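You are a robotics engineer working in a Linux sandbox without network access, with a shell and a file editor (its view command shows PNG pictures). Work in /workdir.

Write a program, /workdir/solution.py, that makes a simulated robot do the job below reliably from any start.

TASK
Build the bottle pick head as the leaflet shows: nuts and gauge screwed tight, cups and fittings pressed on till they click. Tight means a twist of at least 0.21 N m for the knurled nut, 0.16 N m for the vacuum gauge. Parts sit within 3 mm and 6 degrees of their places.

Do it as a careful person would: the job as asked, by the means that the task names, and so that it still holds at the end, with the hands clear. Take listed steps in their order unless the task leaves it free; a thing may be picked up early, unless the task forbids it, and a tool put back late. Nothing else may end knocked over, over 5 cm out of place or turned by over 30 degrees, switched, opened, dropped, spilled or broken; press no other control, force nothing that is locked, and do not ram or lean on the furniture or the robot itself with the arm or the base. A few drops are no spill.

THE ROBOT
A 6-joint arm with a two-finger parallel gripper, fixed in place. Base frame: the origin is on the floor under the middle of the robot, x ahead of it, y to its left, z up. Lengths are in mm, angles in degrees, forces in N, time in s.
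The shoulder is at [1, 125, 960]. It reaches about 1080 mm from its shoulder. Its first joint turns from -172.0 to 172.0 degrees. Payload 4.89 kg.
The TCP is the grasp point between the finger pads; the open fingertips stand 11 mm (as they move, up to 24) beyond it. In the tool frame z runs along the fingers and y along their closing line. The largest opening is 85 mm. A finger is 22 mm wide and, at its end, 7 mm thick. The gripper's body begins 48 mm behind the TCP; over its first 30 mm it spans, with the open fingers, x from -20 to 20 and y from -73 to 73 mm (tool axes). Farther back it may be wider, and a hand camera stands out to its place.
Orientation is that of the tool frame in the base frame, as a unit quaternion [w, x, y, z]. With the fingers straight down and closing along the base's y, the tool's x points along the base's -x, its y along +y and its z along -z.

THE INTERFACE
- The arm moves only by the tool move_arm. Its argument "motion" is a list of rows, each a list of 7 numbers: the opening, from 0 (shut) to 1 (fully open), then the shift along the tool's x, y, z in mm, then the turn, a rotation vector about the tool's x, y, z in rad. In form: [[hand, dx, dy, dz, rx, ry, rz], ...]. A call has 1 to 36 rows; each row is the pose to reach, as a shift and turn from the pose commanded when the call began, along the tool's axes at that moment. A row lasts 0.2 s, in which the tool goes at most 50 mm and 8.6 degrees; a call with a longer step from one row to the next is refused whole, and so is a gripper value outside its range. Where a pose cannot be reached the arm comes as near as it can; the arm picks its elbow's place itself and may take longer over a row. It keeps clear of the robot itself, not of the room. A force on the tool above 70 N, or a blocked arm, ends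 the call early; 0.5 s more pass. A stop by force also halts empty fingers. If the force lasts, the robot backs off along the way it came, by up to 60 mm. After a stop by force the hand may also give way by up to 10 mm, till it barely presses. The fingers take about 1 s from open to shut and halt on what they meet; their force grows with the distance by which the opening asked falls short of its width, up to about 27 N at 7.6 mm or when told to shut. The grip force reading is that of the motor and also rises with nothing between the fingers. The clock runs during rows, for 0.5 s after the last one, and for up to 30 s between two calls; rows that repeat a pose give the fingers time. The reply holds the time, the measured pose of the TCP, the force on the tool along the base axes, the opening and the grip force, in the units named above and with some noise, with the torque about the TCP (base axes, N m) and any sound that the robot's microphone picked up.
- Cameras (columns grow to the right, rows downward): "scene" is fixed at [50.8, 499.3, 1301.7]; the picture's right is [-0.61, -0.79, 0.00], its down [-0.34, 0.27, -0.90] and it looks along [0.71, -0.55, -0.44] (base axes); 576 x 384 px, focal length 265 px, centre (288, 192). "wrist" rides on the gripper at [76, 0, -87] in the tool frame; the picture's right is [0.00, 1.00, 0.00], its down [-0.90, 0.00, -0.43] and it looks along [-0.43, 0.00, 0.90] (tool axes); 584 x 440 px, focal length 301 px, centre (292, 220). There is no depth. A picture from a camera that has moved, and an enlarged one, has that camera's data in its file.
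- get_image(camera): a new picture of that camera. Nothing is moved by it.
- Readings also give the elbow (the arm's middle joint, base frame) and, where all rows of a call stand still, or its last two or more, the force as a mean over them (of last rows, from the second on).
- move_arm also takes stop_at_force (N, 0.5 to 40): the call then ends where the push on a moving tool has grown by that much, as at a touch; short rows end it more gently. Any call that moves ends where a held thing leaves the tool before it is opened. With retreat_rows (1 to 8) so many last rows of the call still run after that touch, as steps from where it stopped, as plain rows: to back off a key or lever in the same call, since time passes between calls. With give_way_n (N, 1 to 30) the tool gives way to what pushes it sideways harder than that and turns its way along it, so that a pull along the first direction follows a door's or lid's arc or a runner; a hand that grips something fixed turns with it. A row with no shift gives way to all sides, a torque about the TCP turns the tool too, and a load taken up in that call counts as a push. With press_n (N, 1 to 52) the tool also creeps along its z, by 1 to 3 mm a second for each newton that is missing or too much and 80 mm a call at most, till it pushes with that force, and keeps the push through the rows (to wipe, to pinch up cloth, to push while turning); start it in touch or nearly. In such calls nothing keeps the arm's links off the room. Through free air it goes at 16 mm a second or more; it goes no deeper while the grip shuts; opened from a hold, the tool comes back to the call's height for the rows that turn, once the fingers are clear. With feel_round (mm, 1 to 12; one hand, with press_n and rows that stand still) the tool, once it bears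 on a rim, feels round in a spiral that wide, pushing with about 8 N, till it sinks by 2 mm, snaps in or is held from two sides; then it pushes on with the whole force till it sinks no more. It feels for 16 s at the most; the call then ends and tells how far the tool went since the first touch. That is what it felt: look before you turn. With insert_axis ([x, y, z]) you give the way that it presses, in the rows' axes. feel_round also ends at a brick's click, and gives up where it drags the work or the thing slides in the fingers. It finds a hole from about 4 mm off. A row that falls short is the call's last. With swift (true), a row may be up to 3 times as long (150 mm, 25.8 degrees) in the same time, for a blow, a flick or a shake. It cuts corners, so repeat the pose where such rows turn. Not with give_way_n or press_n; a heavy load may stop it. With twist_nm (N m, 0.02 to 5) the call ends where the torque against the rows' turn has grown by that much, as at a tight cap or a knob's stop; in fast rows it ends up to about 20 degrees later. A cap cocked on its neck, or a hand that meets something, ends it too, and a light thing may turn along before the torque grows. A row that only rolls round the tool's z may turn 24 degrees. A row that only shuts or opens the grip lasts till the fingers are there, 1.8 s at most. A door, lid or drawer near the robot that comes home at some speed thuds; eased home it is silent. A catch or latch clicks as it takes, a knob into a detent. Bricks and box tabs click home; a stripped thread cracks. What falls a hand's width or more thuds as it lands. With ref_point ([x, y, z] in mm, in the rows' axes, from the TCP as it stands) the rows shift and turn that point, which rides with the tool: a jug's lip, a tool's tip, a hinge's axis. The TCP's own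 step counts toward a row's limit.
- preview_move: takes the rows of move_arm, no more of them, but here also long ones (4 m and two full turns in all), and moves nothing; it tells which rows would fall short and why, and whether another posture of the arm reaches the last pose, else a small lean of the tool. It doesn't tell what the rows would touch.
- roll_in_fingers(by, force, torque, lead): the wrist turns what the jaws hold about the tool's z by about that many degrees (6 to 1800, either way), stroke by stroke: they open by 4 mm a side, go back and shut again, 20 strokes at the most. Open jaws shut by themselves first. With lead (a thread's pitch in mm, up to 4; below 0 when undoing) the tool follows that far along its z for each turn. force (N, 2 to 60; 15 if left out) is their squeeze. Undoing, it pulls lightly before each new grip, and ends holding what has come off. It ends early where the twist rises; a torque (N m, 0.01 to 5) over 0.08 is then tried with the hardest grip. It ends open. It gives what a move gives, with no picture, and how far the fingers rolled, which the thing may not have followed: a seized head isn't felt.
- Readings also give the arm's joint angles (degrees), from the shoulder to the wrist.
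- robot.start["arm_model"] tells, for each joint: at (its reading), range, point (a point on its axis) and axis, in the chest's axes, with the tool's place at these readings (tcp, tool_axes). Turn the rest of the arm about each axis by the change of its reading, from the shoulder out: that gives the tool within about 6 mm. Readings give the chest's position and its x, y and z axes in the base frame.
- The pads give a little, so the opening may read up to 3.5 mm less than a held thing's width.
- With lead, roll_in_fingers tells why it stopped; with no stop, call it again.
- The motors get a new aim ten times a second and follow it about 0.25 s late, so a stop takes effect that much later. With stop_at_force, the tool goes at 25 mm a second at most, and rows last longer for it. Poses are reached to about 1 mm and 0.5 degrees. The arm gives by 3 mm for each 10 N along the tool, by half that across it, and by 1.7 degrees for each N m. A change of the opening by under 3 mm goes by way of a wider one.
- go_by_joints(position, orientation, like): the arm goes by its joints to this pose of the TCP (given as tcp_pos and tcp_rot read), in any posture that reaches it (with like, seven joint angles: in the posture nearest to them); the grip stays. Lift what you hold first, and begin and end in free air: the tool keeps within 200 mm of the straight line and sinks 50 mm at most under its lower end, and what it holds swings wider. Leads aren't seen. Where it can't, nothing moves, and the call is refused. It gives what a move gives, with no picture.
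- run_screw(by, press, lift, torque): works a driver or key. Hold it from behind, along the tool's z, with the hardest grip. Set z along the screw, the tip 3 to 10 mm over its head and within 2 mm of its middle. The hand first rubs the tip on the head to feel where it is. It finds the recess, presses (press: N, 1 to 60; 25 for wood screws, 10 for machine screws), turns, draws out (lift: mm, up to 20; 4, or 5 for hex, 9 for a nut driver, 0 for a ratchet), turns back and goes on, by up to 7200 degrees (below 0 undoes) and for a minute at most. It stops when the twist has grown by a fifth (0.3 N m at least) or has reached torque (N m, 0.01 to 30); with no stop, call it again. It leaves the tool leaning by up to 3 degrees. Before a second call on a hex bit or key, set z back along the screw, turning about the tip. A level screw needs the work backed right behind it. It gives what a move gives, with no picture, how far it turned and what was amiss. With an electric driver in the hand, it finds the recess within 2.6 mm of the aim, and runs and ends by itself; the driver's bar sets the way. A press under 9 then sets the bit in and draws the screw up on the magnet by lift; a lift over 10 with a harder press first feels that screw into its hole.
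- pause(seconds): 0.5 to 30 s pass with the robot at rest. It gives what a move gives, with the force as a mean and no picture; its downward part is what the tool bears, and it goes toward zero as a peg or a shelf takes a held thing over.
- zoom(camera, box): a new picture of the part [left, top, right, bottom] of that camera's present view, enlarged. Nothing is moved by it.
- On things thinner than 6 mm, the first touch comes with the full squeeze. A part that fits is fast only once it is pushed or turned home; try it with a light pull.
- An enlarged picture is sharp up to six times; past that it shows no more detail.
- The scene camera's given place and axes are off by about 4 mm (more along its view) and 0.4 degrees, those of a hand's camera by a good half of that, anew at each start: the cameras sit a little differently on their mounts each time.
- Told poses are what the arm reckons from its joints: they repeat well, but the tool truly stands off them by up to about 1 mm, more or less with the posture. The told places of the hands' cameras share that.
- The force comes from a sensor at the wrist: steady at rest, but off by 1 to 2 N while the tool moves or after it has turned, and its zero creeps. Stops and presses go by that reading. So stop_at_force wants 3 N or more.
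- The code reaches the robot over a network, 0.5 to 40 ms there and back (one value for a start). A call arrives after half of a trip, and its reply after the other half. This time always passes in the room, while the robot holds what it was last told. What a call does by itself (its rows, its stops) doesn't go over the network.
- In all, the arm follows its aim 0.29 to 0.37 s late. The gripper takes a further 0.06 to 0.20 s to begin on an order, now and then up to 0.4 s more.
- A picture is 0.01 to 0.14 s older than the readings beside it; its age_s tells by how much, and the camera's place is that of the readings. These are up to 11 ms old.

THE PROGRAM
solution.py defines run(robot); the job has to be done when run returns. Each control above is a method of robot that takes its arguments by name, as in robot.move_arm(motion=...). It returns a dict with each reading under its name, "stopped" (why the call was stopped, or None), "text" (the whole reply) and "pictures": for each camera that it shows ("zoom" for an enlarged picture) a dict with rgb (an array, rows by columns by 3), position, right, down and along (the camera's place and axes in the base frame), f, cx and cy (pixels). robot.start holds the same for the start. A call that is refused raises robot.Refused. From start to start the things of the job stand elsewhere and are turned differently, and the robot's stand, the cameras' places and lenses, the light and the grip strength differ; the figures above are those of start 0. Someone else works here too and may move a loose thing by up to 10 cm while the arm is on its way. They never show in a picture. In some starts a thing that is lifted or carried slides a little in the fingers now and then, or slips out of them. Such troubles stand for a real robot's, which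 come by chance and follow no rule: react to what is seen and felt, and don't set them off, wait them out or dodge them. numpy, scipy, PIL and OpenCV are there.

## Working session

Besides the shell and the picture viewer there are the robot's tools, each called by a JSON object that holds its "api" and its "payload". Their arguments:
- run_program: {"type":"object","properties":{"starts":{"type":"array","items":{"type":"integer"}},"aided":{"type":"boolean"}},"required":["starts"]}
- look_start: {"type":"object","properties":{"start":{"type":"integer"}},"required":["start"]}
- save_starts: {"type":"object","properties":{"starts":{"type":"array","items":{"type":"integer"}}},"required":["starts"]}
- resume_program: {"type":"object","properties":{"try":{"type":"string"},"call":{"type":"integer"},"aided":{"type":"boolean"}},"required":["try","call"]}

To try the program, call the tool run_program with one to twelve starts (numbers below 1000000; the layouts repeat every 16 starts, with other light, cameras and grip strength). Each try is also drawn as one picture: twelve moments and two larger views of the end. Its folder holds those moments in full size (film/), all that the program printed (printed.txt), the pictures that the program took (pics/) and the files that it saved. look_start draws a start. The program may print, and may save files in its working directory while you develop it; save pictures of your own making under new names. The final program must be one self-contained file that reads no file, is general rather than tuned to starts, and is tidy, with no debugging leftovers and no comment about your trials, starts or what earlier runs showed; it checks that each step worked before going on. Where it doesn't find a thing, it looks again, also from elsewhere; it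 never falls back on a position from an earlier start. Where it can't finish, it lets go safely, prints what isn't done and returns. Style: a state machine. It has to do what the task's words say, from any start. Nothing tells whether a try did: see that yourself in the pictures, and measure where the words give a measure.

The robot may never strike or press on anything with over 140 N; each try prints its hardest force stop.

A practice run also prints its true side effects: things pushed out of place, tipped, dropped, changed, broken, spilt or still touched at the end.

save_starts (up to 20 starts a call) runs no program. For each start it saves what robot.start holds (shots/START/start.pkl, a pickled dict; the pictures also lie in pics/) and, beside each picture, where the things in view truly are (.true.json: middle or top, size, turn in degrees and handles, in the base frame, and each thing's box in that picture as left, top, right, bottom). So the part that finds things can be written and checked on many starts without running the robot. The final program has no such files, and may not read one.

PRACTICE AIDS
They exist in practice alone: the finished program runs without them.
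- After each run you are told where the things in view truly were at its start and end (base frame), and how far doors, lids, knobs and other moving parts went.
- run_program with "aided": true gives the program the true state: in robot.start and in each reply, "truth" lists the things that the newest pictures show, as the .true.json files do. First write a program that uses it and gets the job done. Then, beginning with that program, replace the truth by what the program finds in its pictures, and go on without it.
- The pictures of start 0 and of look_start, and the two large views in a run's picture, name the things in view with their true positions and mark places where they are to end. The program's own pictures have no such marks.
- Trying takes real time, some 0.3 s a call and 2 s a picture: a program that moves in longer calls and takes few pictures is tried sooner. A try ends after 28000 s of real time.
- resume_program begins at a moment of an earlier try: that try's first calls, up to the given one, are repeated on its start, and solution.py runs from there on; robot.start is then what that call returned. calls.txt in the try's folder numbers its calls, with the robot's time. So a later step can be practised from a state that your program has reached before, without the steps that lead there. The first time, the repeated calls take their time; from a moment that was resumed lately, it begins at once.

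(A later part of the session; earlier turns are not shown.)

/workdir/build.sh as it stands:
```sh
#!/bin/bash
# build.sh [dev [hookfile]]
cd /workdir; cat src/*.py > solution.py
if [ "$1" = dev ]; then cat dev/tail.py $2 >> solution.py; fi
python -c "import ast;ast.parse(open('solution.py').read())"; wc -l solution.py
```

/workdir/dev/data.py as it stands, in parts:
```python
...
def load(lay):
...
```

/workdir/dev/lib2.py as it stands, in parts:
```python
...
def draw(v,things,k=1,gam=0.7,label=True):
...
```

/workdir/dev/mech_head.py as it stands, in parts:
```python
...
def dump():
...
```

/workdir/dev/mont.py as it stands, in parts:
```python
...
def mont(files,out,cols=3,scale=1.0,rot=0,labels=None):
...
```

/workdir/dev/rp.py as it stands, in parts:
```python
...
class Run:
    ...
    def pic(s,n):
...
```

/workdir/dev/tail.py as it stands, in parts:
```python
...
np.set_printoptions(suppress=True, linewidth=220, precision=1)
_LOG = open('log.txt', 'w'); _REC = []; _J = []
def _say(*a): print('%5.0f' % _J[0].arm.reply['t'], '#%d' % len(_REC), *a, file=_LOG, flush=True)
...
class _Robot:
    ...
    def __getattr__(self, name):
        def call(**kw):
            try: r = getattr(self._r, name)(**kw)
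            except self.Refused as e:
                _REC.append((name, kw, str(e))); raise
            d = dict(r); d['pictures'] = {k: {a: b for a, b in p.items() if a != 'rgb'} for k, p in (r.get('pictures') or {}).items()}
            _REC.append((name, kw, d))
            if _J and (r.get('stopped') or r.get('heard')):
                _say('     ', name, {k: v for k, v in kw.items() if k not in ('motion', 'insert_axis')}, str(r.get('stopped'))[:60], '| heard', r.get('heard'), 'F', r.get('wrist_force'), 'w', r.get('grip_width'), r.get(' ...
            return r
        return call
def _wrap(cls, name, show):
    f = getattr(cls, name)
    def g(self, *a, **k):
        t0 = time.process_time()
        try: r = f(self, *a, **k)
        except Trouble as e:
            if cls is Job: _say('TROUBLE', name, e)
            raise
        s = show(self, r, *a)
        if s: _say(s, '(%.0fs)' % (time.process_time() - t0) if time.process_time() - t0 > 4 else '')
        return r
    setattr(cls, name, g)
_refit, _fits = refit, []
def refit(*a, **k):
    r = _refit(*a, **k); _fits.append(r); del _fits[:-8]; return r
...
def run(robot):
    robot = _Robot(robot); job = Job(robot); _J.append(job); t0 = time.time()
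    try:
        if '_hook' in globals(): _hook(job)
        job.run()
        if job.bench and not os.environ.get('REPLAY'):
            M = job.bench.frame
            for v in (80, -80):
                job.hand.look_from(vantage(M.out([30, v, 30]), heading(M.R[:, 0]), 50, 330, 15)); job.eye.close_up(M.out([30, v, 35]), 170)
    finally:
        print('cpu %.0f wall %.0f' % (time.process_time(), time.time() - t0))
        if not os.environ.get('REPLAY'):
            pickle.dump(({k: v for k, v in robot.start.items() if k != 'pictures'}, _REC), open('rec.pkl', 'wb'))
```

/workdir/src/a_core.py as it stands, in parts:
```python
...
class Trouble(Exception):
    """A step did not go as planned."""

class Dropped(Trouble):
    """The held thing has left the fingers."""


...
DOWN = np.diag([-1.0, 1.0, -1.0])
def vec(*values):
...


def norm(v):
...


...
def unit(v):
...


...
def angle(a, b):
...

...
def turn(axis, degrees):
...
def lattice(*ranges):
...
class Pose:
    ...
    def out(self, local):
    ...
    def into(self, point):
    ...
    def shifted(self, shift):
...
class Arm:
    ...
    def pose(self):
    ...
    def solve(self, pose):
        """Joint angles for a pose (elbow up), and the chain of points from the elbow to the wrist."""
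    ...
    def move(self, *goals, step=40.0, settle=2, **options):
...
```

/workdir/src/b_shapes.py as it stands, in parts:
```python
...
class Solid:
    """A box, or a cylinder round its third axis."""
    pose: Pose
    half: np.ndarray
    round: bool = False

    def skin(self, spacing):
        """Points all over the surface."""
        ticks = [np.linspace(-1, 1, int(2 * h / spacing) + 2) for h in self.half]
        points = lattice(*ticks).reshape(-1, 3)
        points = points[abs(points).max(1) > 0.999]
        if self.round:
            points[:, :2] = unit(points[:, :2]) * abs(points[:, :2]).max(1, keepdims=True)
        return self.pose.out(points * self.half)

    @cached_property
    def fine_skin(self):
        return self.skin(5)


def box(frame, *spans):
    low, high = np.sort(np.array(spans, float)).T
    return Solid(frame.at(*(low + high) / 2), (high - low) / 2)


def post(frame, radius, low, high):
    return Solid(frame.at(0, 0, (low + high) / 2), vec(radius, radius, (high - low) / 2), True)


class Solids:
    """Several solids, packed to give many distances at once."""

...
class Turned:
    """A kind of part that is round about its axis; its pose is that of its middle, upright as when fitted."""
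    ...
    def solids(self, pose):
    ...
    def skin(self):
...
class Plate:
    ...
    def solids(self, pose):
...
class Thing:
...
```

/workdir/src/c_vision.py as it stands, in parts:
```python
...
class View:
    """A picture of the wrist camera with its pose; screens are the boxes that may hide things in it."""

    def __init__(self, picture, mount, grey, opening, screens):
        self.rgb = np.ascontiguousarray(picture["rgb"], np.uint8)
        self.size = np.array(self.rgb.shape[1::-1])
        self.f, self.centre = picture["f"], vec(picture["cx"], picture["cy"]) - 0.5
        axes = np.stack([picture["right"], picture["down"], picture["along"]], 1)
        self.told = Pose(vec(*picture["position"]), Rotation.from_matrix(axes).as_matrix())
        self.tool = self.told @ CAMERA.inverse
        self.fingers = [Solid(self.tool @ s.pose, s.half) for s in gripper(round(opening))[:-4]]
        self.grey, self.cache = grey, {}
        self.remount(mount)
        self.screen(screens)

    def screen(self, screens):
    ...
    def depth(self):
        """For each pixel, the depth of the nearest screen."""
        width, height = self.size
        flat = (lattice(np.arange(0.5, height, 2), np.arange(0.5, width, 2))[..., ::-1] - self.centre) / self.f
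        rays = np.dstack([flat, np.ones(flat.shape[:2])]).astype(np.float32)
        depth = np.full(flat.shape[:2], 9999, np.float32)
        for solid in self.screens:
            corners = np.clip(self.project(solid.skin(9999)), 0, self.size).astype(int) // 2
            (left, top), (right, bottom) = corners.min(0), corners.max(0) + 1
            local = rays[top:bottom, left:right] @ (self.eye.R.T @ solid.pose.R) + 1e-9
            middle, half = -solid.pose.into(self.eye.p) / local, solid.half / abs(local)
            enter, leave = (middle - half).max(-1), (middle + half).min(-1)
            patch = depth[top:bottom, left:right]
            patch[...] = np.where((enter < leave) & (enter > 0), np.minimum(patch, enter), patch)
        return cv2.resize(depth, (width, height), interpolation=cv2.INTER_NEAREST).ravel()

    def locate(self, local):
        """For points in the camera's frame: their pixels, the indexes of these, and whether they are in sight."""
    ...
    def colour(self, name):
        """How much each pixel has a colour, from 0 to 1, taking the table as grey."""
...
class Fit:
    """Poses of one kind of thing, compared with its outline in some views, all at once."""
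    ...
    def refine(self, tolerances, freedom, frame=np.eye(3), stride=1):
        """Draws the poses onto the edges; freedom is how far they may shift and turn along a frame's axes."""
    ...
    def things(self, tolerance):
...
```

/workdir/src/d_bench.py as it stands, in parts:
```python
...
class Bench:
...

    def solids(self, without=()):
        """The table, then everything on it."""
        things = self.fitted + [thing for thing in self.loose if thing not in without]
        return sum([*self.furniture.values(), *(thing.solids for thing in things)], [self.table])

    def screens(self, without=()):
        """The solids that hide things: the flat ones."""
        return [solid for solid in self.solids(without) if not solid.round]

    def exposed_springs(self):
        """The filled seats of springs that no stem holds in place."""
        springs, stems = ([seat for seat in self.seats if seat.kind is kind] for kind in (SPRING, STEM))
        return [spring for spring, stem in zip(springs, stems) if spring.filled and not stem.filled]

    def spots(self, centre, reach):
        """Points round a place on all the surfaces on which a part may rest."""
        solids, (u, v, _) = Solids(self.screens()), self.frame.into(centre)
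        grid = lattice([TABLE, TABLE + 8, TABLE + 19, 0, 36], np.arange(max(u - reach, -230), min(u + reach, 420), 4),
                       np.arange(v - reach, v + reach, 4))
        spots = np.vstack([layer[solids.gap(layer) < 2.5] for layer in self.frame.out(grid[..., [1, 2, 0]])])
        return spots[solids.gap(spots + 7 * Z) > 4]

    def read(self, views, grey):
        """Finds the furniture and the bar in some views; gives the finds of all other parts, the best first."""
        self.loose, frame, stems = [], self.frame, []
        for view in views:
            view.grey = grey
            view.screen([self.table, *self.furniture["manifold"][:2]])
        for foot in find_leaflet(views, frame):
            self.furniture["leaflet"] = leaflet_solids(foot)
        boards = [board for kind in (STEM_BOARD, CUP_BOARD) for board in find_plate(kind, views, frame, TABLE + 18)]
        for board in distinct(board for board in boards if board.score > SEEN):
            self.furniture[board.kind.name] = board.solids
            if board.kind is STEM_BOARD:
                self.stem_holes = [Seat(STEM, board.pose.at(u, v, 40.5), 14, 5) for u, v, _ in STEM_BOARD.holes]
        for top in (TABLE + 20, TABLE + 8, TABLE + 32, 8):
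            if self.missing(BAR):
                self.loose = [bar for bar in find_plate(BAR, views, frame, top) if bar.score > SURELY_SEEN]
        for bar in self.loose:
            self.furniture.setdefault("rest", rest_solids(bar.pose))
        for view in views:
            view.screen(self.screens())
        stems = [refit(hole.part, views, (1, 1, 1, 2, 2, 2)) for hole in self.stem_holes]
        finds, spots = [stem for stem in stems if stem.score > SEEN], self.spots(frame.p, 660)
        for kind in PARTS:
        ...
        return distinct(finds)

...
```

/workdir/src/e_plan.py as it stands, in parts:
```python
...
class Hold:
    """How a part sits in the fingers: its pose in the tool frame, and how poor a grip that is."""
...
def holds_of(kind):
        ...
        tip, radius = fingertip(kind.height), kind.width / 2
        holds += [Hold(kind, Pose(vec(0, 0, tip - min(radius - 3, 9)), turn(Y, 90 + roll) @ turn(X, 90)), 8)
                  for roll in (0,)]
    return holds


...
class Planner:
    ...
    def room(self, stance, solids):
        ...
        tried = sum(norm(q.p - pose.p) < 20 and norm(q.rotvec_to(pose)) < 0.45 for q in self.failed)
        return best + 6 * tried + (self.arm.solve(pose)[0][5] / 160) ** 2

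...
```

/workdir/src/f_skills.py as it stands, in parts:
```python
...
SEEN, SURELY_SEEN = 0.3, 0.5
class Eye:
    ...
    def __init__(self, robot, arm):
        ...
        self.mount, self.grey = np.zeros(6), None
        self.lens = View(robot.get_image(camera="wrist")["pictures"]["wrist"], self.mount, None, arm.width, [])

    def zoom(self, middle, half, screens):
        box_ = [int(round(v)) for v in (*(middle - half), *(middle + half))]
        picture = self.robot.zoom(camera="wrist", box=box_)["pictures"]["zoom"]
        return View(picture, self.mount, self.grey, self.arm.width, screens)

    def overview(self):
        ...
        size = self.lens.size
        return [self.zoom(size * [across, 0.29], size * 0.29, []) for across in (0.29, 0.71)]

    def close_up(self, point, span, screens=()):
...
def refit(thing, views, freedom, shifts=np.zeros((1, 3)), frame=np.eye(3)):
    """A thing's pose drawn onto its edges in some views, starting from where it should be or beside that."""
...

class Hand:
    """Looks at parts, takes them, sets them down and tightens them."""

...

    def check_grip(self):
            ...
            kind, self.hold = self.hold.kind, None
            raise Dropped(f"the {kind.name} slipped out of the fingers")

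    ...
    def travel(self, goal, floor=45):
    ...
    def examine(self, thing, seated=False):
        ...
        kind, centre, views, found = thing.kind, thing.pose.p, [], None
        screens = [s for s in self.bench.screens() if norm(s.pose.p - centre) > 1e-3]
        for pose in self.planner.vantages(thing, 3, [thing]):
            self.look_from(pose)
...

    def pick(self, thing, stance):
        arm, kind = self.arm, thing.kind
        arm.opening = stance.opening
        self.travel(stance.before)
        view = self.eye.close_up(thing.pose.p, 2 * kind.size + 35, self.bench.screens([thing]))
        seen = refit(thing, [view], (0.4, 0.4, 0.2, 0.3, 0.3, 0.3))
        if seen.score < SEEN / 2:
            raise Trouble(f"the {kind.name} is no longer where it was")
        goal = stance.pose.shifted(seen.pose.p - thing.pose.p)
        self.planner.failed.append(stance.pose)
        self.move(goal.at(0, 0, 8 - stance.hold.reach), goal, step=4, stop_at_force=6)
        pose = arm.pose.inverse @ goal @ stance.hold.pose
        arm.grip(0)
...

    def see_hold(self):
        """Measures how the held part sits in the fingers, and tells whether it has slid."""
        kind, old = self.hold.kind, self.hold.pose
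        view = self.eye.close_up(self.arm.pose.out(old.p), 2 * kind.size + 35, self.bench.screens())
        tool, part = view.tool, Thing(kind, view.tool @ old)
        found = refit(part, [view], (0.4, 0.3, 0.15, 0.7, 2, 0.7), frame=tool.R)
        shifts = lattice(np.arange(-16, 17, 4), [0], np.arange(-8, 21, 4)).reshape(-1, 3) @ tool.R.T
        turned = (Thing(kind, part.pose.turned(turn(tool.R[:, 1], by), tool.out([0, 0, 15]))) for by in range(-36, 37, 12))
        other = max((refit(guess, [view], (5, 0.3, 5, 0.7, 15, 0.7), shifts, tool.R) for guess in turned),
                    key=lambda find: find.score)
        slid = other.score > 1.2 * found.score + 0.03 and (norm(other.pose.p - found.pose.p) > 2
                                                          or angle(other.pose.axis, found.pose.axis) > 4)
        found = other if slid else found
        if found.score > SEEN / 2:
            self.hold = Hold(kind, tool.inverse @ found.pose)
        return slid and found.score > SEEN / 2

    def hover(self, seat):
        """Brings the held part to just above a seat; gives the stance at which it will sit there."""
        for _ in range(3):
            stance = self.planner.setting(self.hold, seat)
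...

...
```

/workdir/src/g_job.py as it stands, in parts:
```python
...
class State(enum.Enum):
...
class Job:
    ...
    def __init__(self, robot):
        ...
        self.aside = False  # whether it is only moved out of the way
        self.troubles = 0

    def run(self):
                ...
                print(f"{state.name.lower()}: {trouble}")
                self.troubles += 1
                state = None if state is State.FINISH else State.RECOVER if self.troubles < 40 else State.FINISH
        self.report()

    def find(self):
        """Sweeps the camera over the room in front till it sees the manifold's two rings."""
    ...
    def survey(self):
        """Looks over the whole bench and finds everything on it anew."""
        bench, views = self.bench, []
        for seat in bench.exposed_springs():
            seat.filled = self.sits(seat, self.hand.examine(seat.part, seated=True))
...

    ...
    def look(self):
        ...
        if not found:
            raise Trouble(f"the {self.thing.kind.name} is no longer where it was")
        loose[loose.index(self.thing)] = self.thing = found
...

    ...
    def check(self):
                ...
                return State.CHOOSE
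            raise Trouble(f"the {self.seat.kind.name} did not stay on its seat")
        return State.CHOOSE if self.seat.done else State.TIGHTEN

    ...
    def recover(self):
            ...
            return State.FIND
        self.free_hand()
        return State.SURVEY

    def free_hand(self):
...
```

View /workdir/tmp/m.png

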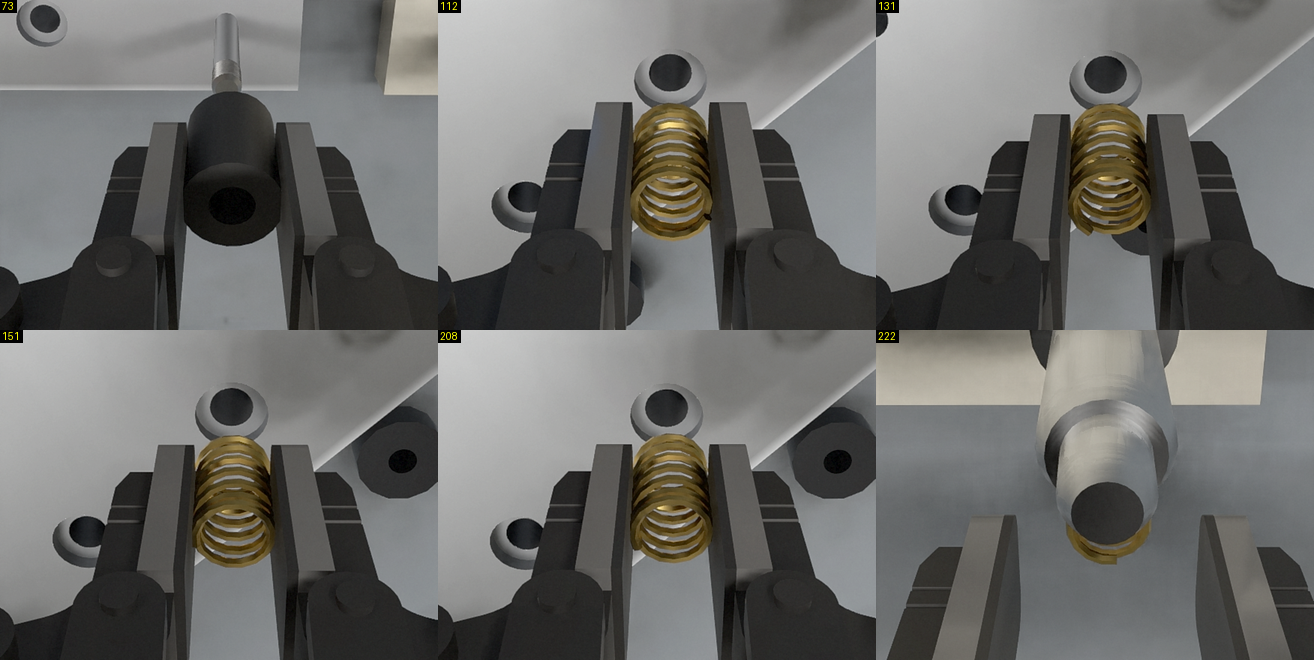

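```bash
cd /workdir && python - <<'EOF'
import re
def sub(f,a,b,n=1):
    s=open(f).read(); assert s.count(a)>=1,(f,a); open(f,'w').write(s.replace(a,b) if n==0 else s.replace(a,b,n))
v='src/c_vision.py'
sub(v,'''    """A picture of the wrist camera with its pose; screens are the boxes that may hide things in it."""

    def __init__(self, picture, mount, grey, opening, screens):''','''    """A picture that the wrist camera took of things at about some distance; screens are solids that hide things."""

    def __init__(self, picture, mount, grey, opening, screens=(), distance=430):''')
sub(v,'''        self.grey, self.cache = grey, {}
''','''        self.grey, self.usual_scale, self.cache = grey, self.f / distance, {}
''')
sub(v,'''    @cached_property
    def usual_scale(self):
        return self.f / min(np.percentile(self.depth[::97], 30), 450)

''','')
sub(v,'''            local = rays[top:bottom, left:right] @ (self.eye.R.T @ solid.pose.R) + 1e-9
            middle, half = -solid.pose.into(self.eye.p) / local, solid.half / abs(local)
            enter, leave = (middle - half).max(-1), (middle + half).min(-1)
            patch = depth[top:bottom, left:right]
            patch[...] = np.where((enter < leave) & (enter > 0), np.minimum(patch, enter), patch)
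''','''            patch = np.s_[top:bottom, left:right]
            depth[patch] = np.minimum(depth[patch], solid.hit(self.eye.p, rays[patch] @ self.eye.R.T))
''')
sub('src/b_shapes.py','''        return self.skin(5)
''','''        return self.skin(5)

    def hit(self, origin, rays):
        """After how many of their lengths some rays from an origin enter the solid, if they do."""
        origin, rays = self.pose.into(origin), rays @ self.pose.R + 1e-9
        middle, half = -origin / rays, self.half / abs(rays)
        if self.round:
            pace = norm(rays[..., :2])[..., None]
            middle[..., :2] = -(rays[..., :2] @ origin[:2, None]) / pace ** 2
            inside = self.half[0] ** 2 - norm((origin + middle * rays)[..., :2])[..., None] ** 2
            half[..., :2] = np.sign(inside) * np.sqrt(abs(inside)) / pace
        enter, leave = (middle - half).max(-1), (middle + half).min(-1)
        return np.where((enter < leave) & (enter > 0), enter, np.inf)
''')
EOF
cat > tmp/t20.py <<'EOF'
exec(open('/workdir/dev/rp.py').read())
R=Run(67); mount=vec(-1.56, 0.35, -1.18, 0.22, -0.33, -0.11)
grey=np.median([R.pic(n)['rgb'][::8,::8] for n in R.files if 30<n<=62],(0,1,2))
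ims=[]
for r,H in ((7.4,23),(7.7,24),(7.9,25),(7.9,24),(7.7,25)):
  K=Turned("coil spring", 4, "gold", [(6.1, 0), (r, 0), (r, H), (6.1, H)],(0, H), (0, H), 15.8, (0, 90), True)
  for n,x in ((112,-3),(131,0),(151,0),(208,0)):
    v=View(R.pic(n),mount,grey,15.4,[],133); tool=v.tool
    part=Thing(K,tool@Pose(vec(x,0,20.3),DOWN))
    f=refit(part,[v],(0.4,0.3,0.15,0.7,2,0.7),frame=tool.R)
    g=refit(part,[v],(5,0.3,5,0.7,2,0.7),frame=tool.R)
    shifts = lattice(np.arange(-16, 17, 4), [0], np.arange(-8, 21, 4)).reshape(-1, 3) @ tool.R.T
    turned = (Thing(K, part.pose.turned(turn(tool.R[:, 1], by), tool.out([0, 0, 15]))) for by in range(-36, 37, 12))
    o = max((refit(guess, [v], (5, 0.3, 5, 0.7, 15, 0.7), shifts, tool.R) for guess in turned), key=lambda find: find.score)
    print(r,H,n,*['| %s %.0f s%.2f'%((t.pose.p-part.pose.p)@tool.R,angle(t.pose.axis,part.pose.axis),t.score) for t in (f,g,o)])
    if r==7.9 and H==25: ims+=[draw(v,[f]),np.dstack([255*v.colour('gold')]*3).astype(np.uint8)]
mont(ims,'tmp/m.png',4,0.6)
EOF
python tmp/t20.py
```

```text
7.4 23 112 | [-0.03  0.16  0.  ] 0 s0.56 | [-0.93  0.19  1.49] 0 s0.59 | [-0.86  0.19  1.38] 0 s0.59
7.4 23 131 | [-0.14  0.19 -0.  ] 1 s0.45 | [-0.93  0.2   0.94] 0 s0.51 | [ 7.04  0.01 -8.89] 15 s0.53
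7.4 23 151 | [-0.05  0.13  0.  ] 1 s0.37 | [-1.34  0.2   1.51] 1 s0.48 | [-2.82  0.18  3.45] 1 s0.53
7.4 23 208 | [-0.22  0.13 -0.02] 1 s0.51 | [-1.17  0.13  1.53] 0 s0.51 | [ 6.62  0.03 -8.54] 14 s0.55
7.7 24 112 | [ 0.02 -0.07  0.01] 0 s0.37 | [-2.47  0.15  3.33] 1 s0.51 | [ 6.44  0.1  -8.56] 13 s0.54
7.7 24 131 | [ 0.03 -0.06  0.01] 0 s0.33 | [-1.37  0.05  1.99] 0 s0.34 | [ 5.24  0.1  -6.9 ] 14 s0.54
7.7 24 151 | [-0.02 -0.06  0.  ] 0 s0.28 | [-1.33  0.    1.96] 0 s0.29 | [ 2.36  0.07 -3.2 ] 11 s0.51
7.7 24 208 | [ 0.05 -0.09  0.01] 0 s0.31 | [-1.5  -0.02  1.96] 1 s0.35 | [ 4.7   0.09 -5.82] 15 s0.54
7.9 25 112 | [0.02 0.08 0.  ] 1 s0.29 | [-1.91  0.05  3.13] 0 s0.35 | [-7.15  0.18 10.01] 1 s0.51
7.9 25 131 | [ 0.01 -0.07  0.  ] 0 s0.24 | [-0.83 -0.01  1.11] 0 s0.26 | [-9.76 -0.07 15.36] 24 s0.45
7.9 25 151 | [-0.    0.01 -0.  ] 0 s0.24 | [-0.49  0.08  1.33] 1 s0.28 | [-9.99  0.08 11.59] 23 s0.49
7.9 25 208 | [0.07 0.02 0.01] 0 s0.23 | [-0.53  0.01  1.25] 0 s0.27 | [-1.45  0.03  3.61] 13 s0.48
7.9 24 112 | [ 0.03 -0.04  0.  ] 0 s0.29 | [-2.43  0.03  3.12] 1 s0.41 | [-5.16  0.22  8.25] 5 s0.49
7.9 24 131 | [0.06 0.05 0.01] 0 s0.26 | [-1.57 -0.04  2.51] 0 s0.31 | [-5.29  0.21  8.44] 5 s0.47
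7.9 24 151 | [-0.07  0.01 -0.01] 0 s0.24 | [-1.37  0.1   1.77] 0 s0.27 | [-9.74  0.07 11.29] 22 s0.47
7.9 24 208 | [0.   0.01 0.  ] 0 s0.25 | [-1.99 -0.02  2.24] 1 s0.32 | [-5.19  0.09  8.02] 4 s0.49
7.7 25 112 | [ 0.1  -0.06  0.02] 1 s0.36 | [-1.08 -0.01  2.16] 0 s0.41 | [ 6.1   0.09 -7.98] 14 s0.51
7.7 25 131 | [-0.05 -0.07 -0.01] 0 s0.33 | [-0.45 -0.03  0.46] 0 s0.33 | [ 4.82  0.09 -6.21] 15 s0.53
7.7 25 151 | [-0.06 -0.07 -0.  ] 0 s0.28 | [-0.97 -0.06  1.26] 0 s0.29 | [ 4.    0.13 -5.23] 14 s0.53
7.7 25 208 | [ 0.1  -0.07  0.02] 1 s0.30 | [-0.57 -0.08  1.61] 0 s0.36 | [ 4.28  0.1  -5.14] 15 s0.52
```

View /workdir/tmp/m.png

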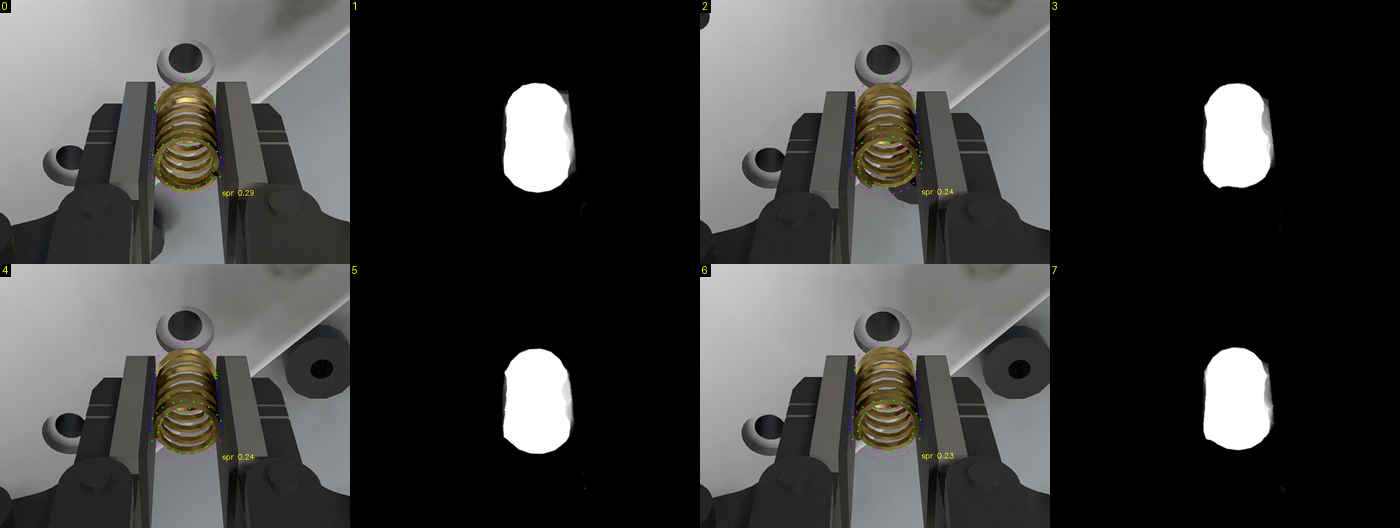

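```bash
cd /workdir && cat > dev/ed.py <<'EOF'
def sub(f,a,b,n=1):
    f=f if '/' in f else __import__('glob').glob('/workdir/src/%s_*.py'%f)[0]
    s=open(f).read(); assert s.count(a)>=1,(f,a); assert n==0 or s.count(a)==1,('many',f,a); open(f,'w').write(s.replace(a,b))
def between(f,a,z,b):
    f=f if '/' in f else __import__('glob').glob('/workdir/src/%s_*.py'%f)[0]
    s=open(f).read(); assert s.count(a)==1,(f,a,s.count(a)); i=s.index(a); j=s.index(z,i+1) if z else len(s); open(f,'w').write(s[:i]+b+s[j:])
EOF
python - <<'EOF'
exec(open('/workdir/dev/ed.py').read())
sub('a','''class Dropped(Trouble):
    """The held thing has left the fingers."""''','''class Lost(Trouble):
    """A part is not where it should be."""''')
sub('f','raise Dropped(','raise Lost(')
sub('f','''None, arm.width, [])''','''None, arm.width)''')
sub('f','''    def zoom(self, middle, half, screens):''','''    def zoom(self, middle, half, *scene):''')
sub('f','''self.arm.width, screens)''','''self.arm.width, *scene)''')
sub('f','''size * 0.29, [])''','''size * 0.29)''')
sub('f','''half, screens)


def fineness''','''half, screens, local[2])


def fineness''')
between('d','    def solids(self, without=()):','    def exposed_springs','''    def solids(self, without=()):
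        """The table, then everything on it but for some things."""
        things = [thing for thing in self.fitted + self.loose
                  if not any(other.kind is thing.kind and norm(other.pose.p - thing.pose.p) < 9 for other in without)]
        return sum([*self.furniture.values(), *(thing.solids for thing in things)], [self.table])

''')
sub('d','Solids(self.screens())','Solids(s for s in self.solids() if not s.round)')
sub('d','view.screen(self.screens())','view.screen(self.solids())')
sub('f','''        screens = [s for s in self.bench.screens() if norm(s.pose.p - centre) > 1e-3]
''','''        screens = self.bench.solids([thing])
''')
between('f','    def pick(self, thing, stance):','        self.move(goal.at(0, 0, 8 -','''    def pick(self, thing, stance):
        arm, kind, goal = self.arm, thing.kind, stance.pose
        self.planner.failed.append(goal)
        arm.opening = stance.opening
        self.travel(stance.before)
        view = self.eye.close_up(thing.pose.p, 2 * kind.size + 35, self.bench.solids([thing]))
        if view.locate(view.eye.into(thing.skin))[2].mean() > 0.6:
            seen = refit(thing, [view], (0.4, 0.4, 0.2, 0.3, 0.3, 0.3))
            if seen.score < SEEN / 2:
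                raise Trouble(f"the {kind.name} seems to have moved")
            goal = goal.shifted(seen.pose.p - thing.pose.p)
''')
between('f','    def see_hold(self):','    def hover','''    def see_hold(self):
        """Measures how the held part sits in the fingers, and tells whether it has slid."""
        def belief(find):
            return find.score * (1 - norm(find.pose.p - part.pose.p) / 100 - angle(find.pose.axis, part.pose.axis) / 130)

        kind, old = self.hold.kind, self.hold.pose
        view = self.eye.close_up(self.arm.pose.out(old.p), 2 * kind.size + 35, self.bench.solids())
        tool, part = view.tool, Thing(kind, view.tool @ old)
        still = refit(part, [view], (0.4, 0.3, 0.15, 0.7, 2, 0.7), frame=tool.R)
        shifts = lattice(np.arange(-16, 17, 4), [0], np.arange(-8, 21, 4)).reshape(-1, 3) @ tool.R.T
        turned = (part.pose.turned(turn(tool.R[:, 1], by), tool.out([0, 0, 15])) for by in range(-36, 37, 12))
        moved = max((refit(Thing(kind, pose), [view], (3, 0.3, 3, 0.7, 8, 0.7), shifts, tool.R, belief)
                     for pose in turned), key=belief)
        across = norm(np.cross(moved.pose.p - still.pose.p, unit(still.pose.p - view.eye.p)))
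        slid = moved.score > max((1.2 if across > 1.2 else 2) * still.score + 0.03, SEEN / 2)
        if slid or still.score > SEEN / 2:
            self.hold = Hold(kind, tool.inverse @ (moved if slid else still).pose)
        return slid

''')
between('f','def refit(','class Hand','''def refit(thing, views, freedom, shifts=np.zeros((1, 3)), frame=np.eye(3), merit=lambda find: find.score):
    """A thing's pose drawn onto its edges in some views, starting from where it should be or beside that."""
    fit = Fit(thing.kind, views, thing.pose.p + shifts, [thing.pose.R] * len(shifts))
    tolerance = fineness(views, thing.pose.p)
    fit.refine(np.geomspace(min(3 * max(freedom[:3]), 2), tolerance, 8), freedom, frame)
    return max(fit.things(tolerance), key=merit)


''')
sub('e','''        holds += [Hold(kind, Pose(vec(0, 0, tip - min(radius - 3, 9)), turn(Y, 90 + roll) @ turn(X, 90)), 8)
                  for roll in (0,)]''','''        holds.append(Hold(kind, Pose(vec(0, 0, tip - min(radius - 3, 9)), turn(Y, 90) @ turn(X, 90)), 8))''')
sub('e','''        return best + 6 * tried + (self.arm.solve(pose)[0][5] / 160) ** 2''','''        joints = self.arm.solve(pose)[0]
        return best + 6 * tried + 8 * (abs(joints[0]) > 105) + (joints[5] / 160) ** 2''')
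sub('g','''                self.troubles += 1
''','''                self.troubles += 1
                self.lost |= isinstance(trouble, Lost)
''')
sub('g','''        self.troubles = 0
''','''        self.lost = False   # whether a part has gone astray since the last survey
        self.troubles = 0
''')
sub('g','''        bench, views = self.bench, []
''','''        bench, views, self.lost = self.bench, [], False
''')
sub('g','''raise Trouble(f"the {self.thing.kind.name} is no longer''','''raise Lost(f"the {self.thing.kind.name} is no longer''')
sub('g','''raise Trouble(f"the {self.seat.kind.name} did not stay''','''raise Lost(f"the {self.seat.kind.name} did not stay''')
sub('g','''        self.free_hand()
        return State.SURVEY''','''        self.free_hand()
        return State.SURVEY if self.lost else State.CHOOSE''')
# dev tail: snapshots
t='/workdir/dev/tail.py'
sub(t,"_REC = []; _J = []","_REC = []; _J = []; _SN = []")
sub(t,'''def _wrap(cls, name, show):
    f = getattr(cls, name)
    def g(self, *a, **k):
        t0 = time.process_time()
''','''import io, types
class _P(pickle.Pickler):
    names = {id(v): k for k, v in list(globals().items()) if isinstance(v, (Turned, Plate)) or (isinstance(v, type) and v.__module__ == __name__)}
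    def persistent_id(self, o):
        if isinstance(o, _Robot): return 'ROBOT'
        if isinstance(o, np.ndarray) and o.size > 200: return 'BIG'
        return self.names.get(id(o))
def _snap(name, a, k):
    b = io.BytesIO(); _P(b).dump((_J[0], a, k)); _SN.append((name, len(_REC), b.getvalue()))
def _save():
    pickle.dump(({k: v for k, v in _J[0].robot.start.items() if k != 'pictures'}, _REC, _SN), open('rec.pkl', 'wb'))
def _wrap(cls, name, show):
    f = getattr(cls, name)
    def g(self, *a, **k):
        t0 = time.process_time(); _snap(cls.__name__ + '.' + name, a, k)
''')
between(t,"        if not os.environ.get('REPLAY'):\n            pickle",None,"        _save()\n")
sub(t,"if job.bench and not os.environ.get('REPLAY'):","if job.bench:")
sub(t,"""    finally:
""","""    except Exception:
        _say('CRASH', traceback.format_exc()); raise
    finally:
""")
sub(t,"""_say('     ', name, {k: v for k, v in kw.items() if k not in ('motion', 'insert_axis')}, str(r.get('stopped'))[:60], '| heard', r.get('heard'),""","""_say('      >', name[:4], *['%s=%s' % (k[:5], v) for k, v in kw.items() if k not in ('motion', 'insert_axis')], '|', str(r.get('stopped')).replace('stopped in ', '').replace('the force on the tool changed by as much', 'touch#').split('#')[0][:90], '|', r.get('heard') or '',""")
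EOF
cat >> dev/rp.py <<'EOF'
    def state(s,name,n):
        """job as it was at the last call of that name begun before call n"""
        import io
        nm,at,b=[x for x in s.snaps if x[0].endswith(name) and x[1]<=n][-1]
        run=s
        class Mock:
            start=s.start; i=at
            class Refused(Exception): pass
            def __getattr__(m,f):
                def call(**kw):
                    while run.rec[m.i][0]!=f: m.i+=1
                    m.i+=1; r=dict(run.rec[m.i-1][2])
                    if f=='zoom': r['pictures']={'zoom':run.pic(m.i)}
                    return r
                return call
        mock=Mock(); BIG=object()
        class U(pickle.Unpickler):
            def persistent_load(u,k): return mock if k=='ROBOT' else BIG if k=='BIG' else globals()[k]
        job,a,k=U(io.BytesIO(b)).load(); seen=set()
        def clean(o):
            if id(o) in seen or o is mock or isinstance(o,(Turned,Plate,type)): return
            seen.add(id(o))
            if isinstance(o,(list,tuple)): [clean(x) for x in o]
            elif isinstance(o,dict):
                for q in list(o):
                    if o[q] is BIG: del o[q]
                    else: clean(o[q])
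            elif hasattr(o,'__dict__'): clean(o.__dict__)
        clean((job,a,k)); s.views=[]; z=job.eye.zoom
        def zoom(*q): s.views.append(z(*q)); return s.views[-1]
        job.eye.zoom=zoom
        return job,a,k
EOF
./build.sh dev; grep -n "screens()" src/*.py
```

```text
1820 solution.py
```

{"api": "run_program", "payload": {"starts": [83,73,78,68]}}

```text
start 83: the program ran to its end; ended at 1561 s after 760 calls; force stops 0; side effects: none; picture: runs/022_start83/film.png
truly, at the start (base frame, mm): coil spring middle [479.0, -143.0, 752.0], turned 71.0 degrees; cup stem middle [590.0, 88.0, 790.0], turned 0.0 degrees; coil spring middle [361.0, -211.0, 752.0], turned -78.0 degrees; cup stem middle [590.0, 36.0, 790.0], turned 0.0 degrees; coil spring middle [539.0, -114.0, 752.0], turned -120.0 degrees; cup stem middle [590.0, -16.0, 790.0], turned 0.0 degrees; coil spring middle [636.0, 89.0, 752.0], turned 13.0 degrees; cup stem middle [590.0, -68.0, 790.0], turned 0.0 degrees; spacer sleeve middle [612.0, 150.0, 754.0], turned -142.0 degrees; spacer sleeve middle [391.0, -92.0, 754.0], turned -89.0 degrees; keeper bar middle [405.0, -300.0, 756.0], turned -90.0 degrees; suction cup middle [447.0, -431.0, 755.0], turned -157.0 degrees; suction cup middle [343.0, -499.0, 755.0], turned 117.0 degrees; suction cup middle [620.0, -749.0, 755.0], turned 120.0 degrees; suction cup middle [498.0, -517.0, 773.0], turned -102.0 degrees; knurled nut middle [460.0, 101.0, 765.0], turned -161.0 degrees
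truly, at the end (base frame, mm): coil spring middle [570.0, -274.0, 800.0], turned -4.0 degrees; cup stem middle [570.0, -378.0, 816.0], turned 0.0 degrees; coil spring middle [570.0, -222.0, 800.0], turned -122.0 degrees; cup stem middle [570.0, -326.0, 816.0], turned 0.0 degrees; coil spring middle [570.0, -326.0, 800.0], turned -75.0 degrees; cup stem middle [570.0, -274.0, 816.0], turned 0.0 degrees; coil spring middle [570.0, -378.0, 800.0], turned -32.0 degrees; cup stem middle [570.0, -221.0, 816.0], turned 1.0 degrees; spacer sleeve middle [570.0, -160.0, 806.0], turned -171.0 degrees; spacer sleeve middle [570.0, -441.0, 806.0], turned -104.0 degrees; keeper bar middle [570.0, -300.0, 824.0], turned -90.0 degrees; suction cup middle [447.0, -431.0, 755.0], turned -157.0 degrees; suction cup middle [343.0, -499.0, 755.0], turned 117.0 degrees; suction cup middle [620.0, -749.0, 755.0], turned 120.0 degrees; suction cup middle [498.0, -517.0, 773.0], turned -102.0 degrees; knurled nut middle [460.0, 101.0, 765.0], turned -161.0 degrees
put: the knurled nut slipped out of the fingers
check: the knurled nut did not stay on its seat
check: the knurled nut did not stay on its seat
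check: the knurled nut did not stay on its seat
check: the knurled nut did not stay on its seat
check: the knurled nut did not stay on its seat
check: the knurled nut did not stay on its seat
check: the knurled nut did not stay on its seat
Not done: knurled nut, knurled nut, suction cup, suction cup, suction cup, suction cup, red air fitting, blue air fitting, vacuum gauge
cpu 288 wall 1188

start 73: the program ran to its end; ended at 1689 s after 584 calls; force stops 0; side effects: none; picture: runs/022_start73/film.png
truly, at the start (base frame, mm): coil spring middle [530.0, 535.0, 752.0], turned 126.0 degrees; cup stem middle [690.0, 588.0, 790.0], turned 0.0 degrees; coil spring middle [752.0, 511.0, 752.0], turned -102.0 degrees; cup stem middle [690.0, 536.0, 790.0], turned 0.0 degrees; coil spring middle [735.0, 392.0, 752.0], turned 125.0 degrees; cup stem middle [690.0, 484.0, 790.0], turned 0.0 degrees; coil spring middle [562.0, 492.0, 770.0], turned 30.0 degrees; cup stem middle [690.0, 432.0, 790.0], turned 0.0 degrees; spacer sleeve middle [569.0, 359.0, 754.0], turned 67.0 degrees; spacer sleeve middle [591.0, 610.0, 772.0], turned 44.0 degrees; keeper bar middle [482.0, 286.0, 756.0], turned -96.0 degrees; suction cup middle [744.0, 149.0, 755.0], turned -84.0 degrees; suction cup middle [599.0, -91.0, 773.0], turned 72.0 degrees; suction cup middle [499.0, -170.0, 755.0], turned 82.0 degrees; suction cup middle [470.0, -97.0, 755.0], turned 19.0 degrees; knurled nut middle [460.0, 535.0, 747.0], turned -93.0 degrees
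truly, at the end (base frame, mm): coil spring middle [670.0, 122.0, 800.0], turned 127.0 degrees; cup stem middle [670.0, 122.0, 816.0], turned -29.0 degrees; coil spring middle [670.0, 174.0, 800.0], turned -132.0 degrees; cup stem middle [670.0, 174.0, 816.0], turned -15.0 degrees; coil spring middle [670.0, 278.0, 800.0], turned 140.0 degrees; cup stem middle [670.0, 227.0, 816.0], turned -15.0 degrees; coil spring middle [670.0, 226.0, 800.0], turned 90.0 degrees; cup stem middle [670.0, 279.0, 816.0], turned 4.0 degrees; spacer sleeve middle [670.0, 340.0, 806.0], turned 82.0 degrees; spacer sleeve middle [670.0, 60.0, 806.0], turned 14.0 degrees; keeper bar middle [670.0, 201.0, 824.0], turned -90.0 degrees; suction cup middle [670.0, 227.0, 868.0], turned -39.0 degrees; suction cup middle [670.0, 279.0, 868.0], turned 86.0 degrees; suction cup middle [670.0, 122.0, 868.0], turned 112.0 degrees; suction cup middle [670.0, 174.0, 868.0], turned 50.0 degrees; knurled nut middle [670.0, 60.0, 835.0], turned -116.0 degrees
The pick head is built.
cpu 124 wall 1190

start 78: the program ran to its end; ended at 794 s after 382 calls; force stops 0; side effects: none; picture: runs/022_start78/film.png
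truly, at the start (base frame, mm): coil spring middle [572.0, 486.0, 752.0], turned 112.0 degrees; cup stem middle [801.0, 486.0, 790.0], turned 13.0 degrees; coil spring middle [524.0, 444.0, 752.0], turned 114.0 degrees; cup stem middle [812.0, 435.0, 790.0], turned 13.0 degrees; coil spring middle [482.0, 104.0, 752.0], turned -10.0 degrees; cup stem middle [824.0, 384.0, 790.0], turned 13.0 degrees; coil spring middle [624.0, 527.0, 752.0], turned 178.0 degrees; cup stem middle [835.0, 333.0, 790.0], turned 13.0 degrees; spacer sleeve middle [820.0, 157.0, 754.0], turned -79.0 degrees; spacer sleeve middle [668.0, 367.0, 754.0], turned 179.0 degrees; keeper bar middle [540.0, 59.0, 756.0], turned -90.0 degrees; suction cup middle [615.0, -416.0, 755.0], turned -76.0 degrees; suction cup middle [630.0, -277.0, 755.0], turned 113.0 degrees; suction cup middle [839.0, -199.0, 773.0], turned -180.0 degrees; suction cup middle [523.0, -273.0, 755.0], turned -128.0 degrees; knurled nut middle [695.0, 505.0, 747.0], turned 109.0 degrees
truly, at the end (base frame, mm): coil spring middle [720.0, 23.0, 800.0], turned 67.0 degrees; cup stem middle [720.0, -28.0, 816.0], turned -2.0 degrees; coil spring middle [720.0, 77.0, 800.0], turned 84.0 degrees; cup stem middle [720.0, 24.0, 816.0], turned -13.0 degrees; coil spring middle [720.0, 129.0, 800.0], turned -10.0 degrees; cup stem middle [720.0, 77.0, 816.0], turned -2.0 degrees; coil spring middle [720.0, -28.0, 800.0], turned 117.0 degrees; cup stem middle [720.0, 128.0, 816.0], turned -2.0 degrees; spacer sleeve middle [721.0, -90.0, 806.0], turned -58.0 degrees; spacer sleeve middle [720.0, 191.0, 806.0], turned 163.0 degrees; keeper bar middle [599.0, 54.0, 744.0], turned -90.0 degrees; suction cup middle [630.0,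 -277.0, 755.0], turned 113.0 degrees; suction cup middle [839.0, -199.0, 773.0], turned -180.0 degrees; suction cup middle [523.0, -273.0, 755.0], turned -128.0 degrees; knurled nut middle [695.0, 505.0, 747.0], turned 109.0 degrees; blue air fitting middle [562.0, 43.0, 749.0], turned 111.0 degrees
put: the keeper bar slipped out of the fingers
plan: the fingers cannot get at the keeper bar
plan: the fingers cannot get at the keeper bar
plan: the fingers cannot get at the keeper bar
plan: the fingers cannot get at the keeper bar
plan: the fingers cannot get at the keeper bar
plan: the fingers cannot get at the keeper bar
plan: the fingers cannot get at the keeper bar
plan: the fingers cannot get at the keeper bar
Not done: keeper bar, knurled nut, knurled nut, suction cup, suction cup, suction cup, suction cup, red air fitting, blue air fitting, vacuum gauge
cpu 118 wall 550

start 68: the program ran to its end; ended at 606 s after 275 calls; force stops 0; side effects: none; picture: runs/022_start68/film.png
truly, at the start (base frame, mm): coil spring middle [707.0, 504.0, 752.0], turned 61.0 degrees; cup stem middle [715.0, 438.0, 790.0], turned 10.0 degrees; coil spring middle [806.0, 413.0, 752.0], turned 162.0 degrees; cup stem middle [724.0, 387.0, 790.0], turned 10.0 degrees; cup stem middle [733.0, 335.0, 790.0], turned 10.0 degrees; coil spring middle [588.0, 134.0, 748.0], turned -87.0 degrees; cup stem middle [742.0, 284.0, 790.0], turned 10.0 degrees; spacer sleeve middle [830.0, 313.0, 754.0], turned -136.0 degrees; spacer sleeve middle [554.0, 504.0, 754.0], turned -145.0 degrees; keeper bar middle [555.0, 50.0, 756.0], turned -90.0 degrees; suction cup middle [575.0, -136.0, 756.0], turned 37.0 degrees; suction cup middle [610.0, 38.0, 755.0],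 turned 121.0 degrees; suction cup middle [696.0, -331.0, 773.0], turned 156.0 degrees; suction cup middle [818.0, -184.0, 755.0], turned -151.0 degrees; knurled nut middle [533.0, 442.0, 747.0], turned -142.0 degrees; blue air fitting middle [563.0, -283.0, 758.0], turned -43.0 degrees
truly, at the end (base frame, mm): coil spring middle [707.0, 504.0, 752.0], turned 61.0 degrees; cup stem middle [715.0, 438.0, 790.0], turned 10.0 degrees; coil spring middle [806.0, 413.0, 752.0], turned 162.0 degrees; cup stem middle [724.0, 387.0, 790.0], turned 10.0 degrees; coil spring middle [778.0, 269.0, 752.0], turned 84.0 degrees; cup stem middle [733.0, 335.0, 790.0], turned 10.0 degrees; coil spring middle [519.0, 280.0, 748.0], turned 105.0 degrees; cup stem middle [742.0, 284.0, 790.0], turned 10.0 degrees; spacer sleeve middle [721.0, 190.0, 806.0], turned -151.0 degrees; spacer sleeve middle [719.0, -90.0, 806.0], turned -175.0 degrees; keeper bar middle [555.0, 50.0, 756.0], turned -90.0 degrees; suction cup middle [575.0, -136.0, 756.0], turned 37.0 degrees; suction cup middle [610.0, 38.0, 755.0], turned 121.0 degrees; suction cup middle [696.0, -331.0, 773.0], turned 156.0 degrees; suction cup middle [818.0, -184.0, 755.0], turned -151.0 degrees; knurled nut middle [533.0, 442.0, 747.0], turned -142.0 degrees
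Not done: coil spring, coil spring, coil spring, coil spring, cup stem, cup stem, cup stem, cup stem, keeper bar, knurled nut, knurled nut, suction cup, suction cup, suction cup, suction cup, red air fitting, blue air fitting, vacuum gauge
cpu 102 wall 420
```

```bash
cd /workdir; cut -c1-170 runs/022_start73/log.txt | awk '/PLAN stem/{f=1} f' | grep -v "examine" | grep -v "touch | " | cut -c7-
```

```text
#206 PLAN stem [ 70.1 231.9  -2.5] tilt 0 s0.53 cost 0.1 lean 0 hold [ 0.   0.  43.1] slant 0 open 25 -> SEAT 
#213    hold slid=True [ 0.2 -0.2 62.9] slant 0.7 | still s0.07 | other s0.36 [ 0.1 -0.2 19.9] 1 
#215    hold slid=False [ 0.2 -0.4 62.9] slant 0.9 | still s0.44 | other s0.44 [ 0.   0.  -0.1] 0 
#217    lower True off [-0.2  0.1  0.4] lean 1 
#227 PLAN stem [ 70.1 283.9  -2.1] tilt 0 s0.54 cost 0.1 lean 0 hold [ 0.   0.  43.1] slant 0 open 25 -> SEAT 
#234    hold slid=False [ 0.3  0.1 43. ] slant 0.2 | still s0.40 | other s0.40 [-0.1  0.   0.3] 0 
#236    lower True off [0.1 0.  0.4] lean 0 
#248 PLAN stem [ 70.1 336.2  -2.6] tilt 0 s0.55 cost 0.1 lean 0 hold [ 0.   0.  43.1] slant 0 open 25 -> SEAT 
#255    hold slid=False [-0.2  0.  43.3] slant 0.3 | still s0.40 | other s0.41 [0.1 0.  0. ] 0 
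#257    lower True off [0.4 0.1 0.1] lean 0 
#269 PLAN stem [ 70.  387.9  -2.1] tilt 0 s0.56 cost 0.1 lean 0 hold [ 0.   0.  43.1] slant 0 open 25 -> SEAT 
#276    hold slid=False [ 0.3  0.  42.9] slant 0.4 | still s0.33 | other s0.38 [ 0.2 -0.   0.2] 0 
#278    lower True off [ 0.7 -0.2  0.5] lean 0 
#290 PLAN bar [-138.    85.4  -35.6] tilt 0 s0.60 cost 0.4 lean 0 hold [ 0.   0.  15.9] slant 0 open 41 -> SEAT 
#297    hold slid=False [ 0.3  0.1 15.9] slant 0.1 | still s0.25 | other s0.32 [ 0.3 -0.  -0.1] 0 
#299    lower True off [0.3 0.1 0.3] lean 0 
#311 PLAN nut [-53.8 -46.1 -44.8] tilt 0 s0.69 cost 0.5 lean 0 hold [ 0.   0.  21.7] slant 0 open 41 -> SEAT 
#318    hold slid=False [ 0.   0.1 21.5] slant 0.7 | still s0.44 | other s0.45 [-0.1  0.   0.3] 0 
#321    lower True off [-0.1 -0.2  0.9] lean 1 
#336       > roll by=720 force=15 torqu=0.32 lead=1.25 | the twist at the wrist rose to the torque asked for |  F [0.0, 1.5, 1.1] w 38.8  17.0
#342    tight True 
#346 PLAN nut [-160.1  335.2  -45.1] tilt 1 s0.69 cost 0.8 lean 1 hold [ 0.   0.  21.7] slant 0 open 41 -> SEAT 
#353    hold slid=False [ 0.2  0.  21.7] slant 0.5 | still s0.50 | other s0.51 [-0.2  0.   0.3] 0 
#356    lower True off [ 0.  -0.2  0.7] lean 1 
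#371       > roll by=720 force=15 torqu=0.32 lead=1.25 | the twist at the wrist rose to the torque asked for |  F [-0.2, 1.5, -0.1] w 38.8  8.0
#377    tight True 
#381 PLAN cup [ -21.4 -290.7  -19.1] tilt 0 s0.59 cost 1.5 lean 0 hold [ 0.  0. 20.] slant 0 open 46 -> SEAT 
#388    hold slid=False [ 0.2  0.1 20.1] slant 0.2 | still s0.48 | other s0.49 [-0.2 -0.   0.3] 0 
#391       > move press=12 feel_=2 | row 5: it sank and bears again, or is held from two sides; the commanded pose is now the m | snap F [-0.4, 0.4, 1.7] w 32.4 [0.
#391    lower True off [-0.1  0.2  0.3] lean 0 
#401 PLAN cup [124.1 -51.  -36.7] tilt 0 s0.69 cost 1.6 lean 0 hold [ 0.  0. 20.] slant 0 open 46 -> SEAT 
#408    hold slid=False [ 0.3  0.  19.9] slant 0.4 | still s0.40 | other s0.42 [-0.3  0.   0.6] 0 
#411       > move press=12 feel_=2 | row 5: it sank and bears again, or is held from two sides; the commanded pose is now the m | snap F [0.1, 0.6, 1.7] w 32.4 [-0.
#411    lower True off [ 0.1 -0.1  0.8] lean 0 
#421 PLAN cup [-149.9 -297.1  -37.3] tilt 0 s0.71 cost 1.7 lean 0 hold [ 0.  0. 20.] slant 0 open 46 -> SEAT 
#428    hold slid=False [ 0.3  0.1 20.1] slant 0.4 | still s0.41 | other s0.42 [-0.2  0.   0.2] 0 
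#430       > move press=12 feel_=2 | row 5: it sank and bears again, or is held from two sides; the commanded pose is now the m | snap F [0.1, 0.0, 1.7] w 32.4 [0.4
#430    lower True off [ 0.5 -0.2  0.1] lean 0 
#440 PLAN cup [-121.1 -370.2  -37.2] tilt 0 s0.70 cost 1.7 lean 0 hold [ 0.  0. 20.] slant 0 open 46 -> SEAT 
#447    hold slid=False [ 0.1  0.1 20.2] slant 0.1 | still s0.43 | other s0.43 [-0.   0.   0.1] 0 
#449       > move press=12 feel_=2 | row 5: it sank and bears again, or is held from two sides; the commanded pose is now the m | snap F [-0.2, 0.1, 2.2] w 32.4 [0.
#449    lower True off [ 0.5 -0.7  0.1] lean 0 
#459 PLAN fitting [-133.1 -110.3  -34.2] tilt 0 s0.72 cost 0.4 lean 0 hold [ 0.   0.  25.5] slant 0 open 30 -> SEAT 
#466    hold slid=False [-0.2 -0.1 25.2] slant 0.2 | still s0.36 | other s0.38 [0.  0.  0.3] 1 
#468       > move press=18 feel_=2 | row 5: it sank and bears again, or is held from two sides; the commanded pose is now the m | snap F [0.8, -0.2, 0.6] w 16.8 [0.
#468    lower True off [ 0.4 -0.3 -0.1] lean 0 
#478 PLAN fitting [ 190.2 -236.3  -34.1] tilt 0 s0.69 cost 0.4 lean 0 hold [ 0.   0.  25.5] slant 0 open 30 -> SEAT 
#485    hold slid=False [ 0.1 -0.  25.8] slant 0.3 | still s0.38 | other s0.45 [-1.7  0.1  3.3] 1 
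#488       > move press=18 feel_=2 | row 5: it sank and bears again, or is held from two sides; the commanded pose is now the m | snap F [1.0, -0.1, 0.5] w 16.8 [0.
#488    lower True off [ 0.2 -0.2  0.1] lean 0 
#498 PLAN gauge [ 132.9 -153.8  -33. ] tilt 0 s0.71 cost 0.4 lean 0 hold [ 0.   0.  26.8] slant 0 open 53 -> SEAT 
#505    hold slid=False [ 0.3  0.1 27.2] slant 0.4 | still s0.49 | other s0.52 [ 0.5  0.  -0.6] 0 
#507    lower True off [ 0.1 -0.   0. ] lean 0 
#572       > roll by=50 force=15 torqu=0.25 lead=1.0 | the twist at the wrist rose to the torque asked for |  F [0.2, 0.2, -0.9] w 58.4  27.0
#578    tight True 
```

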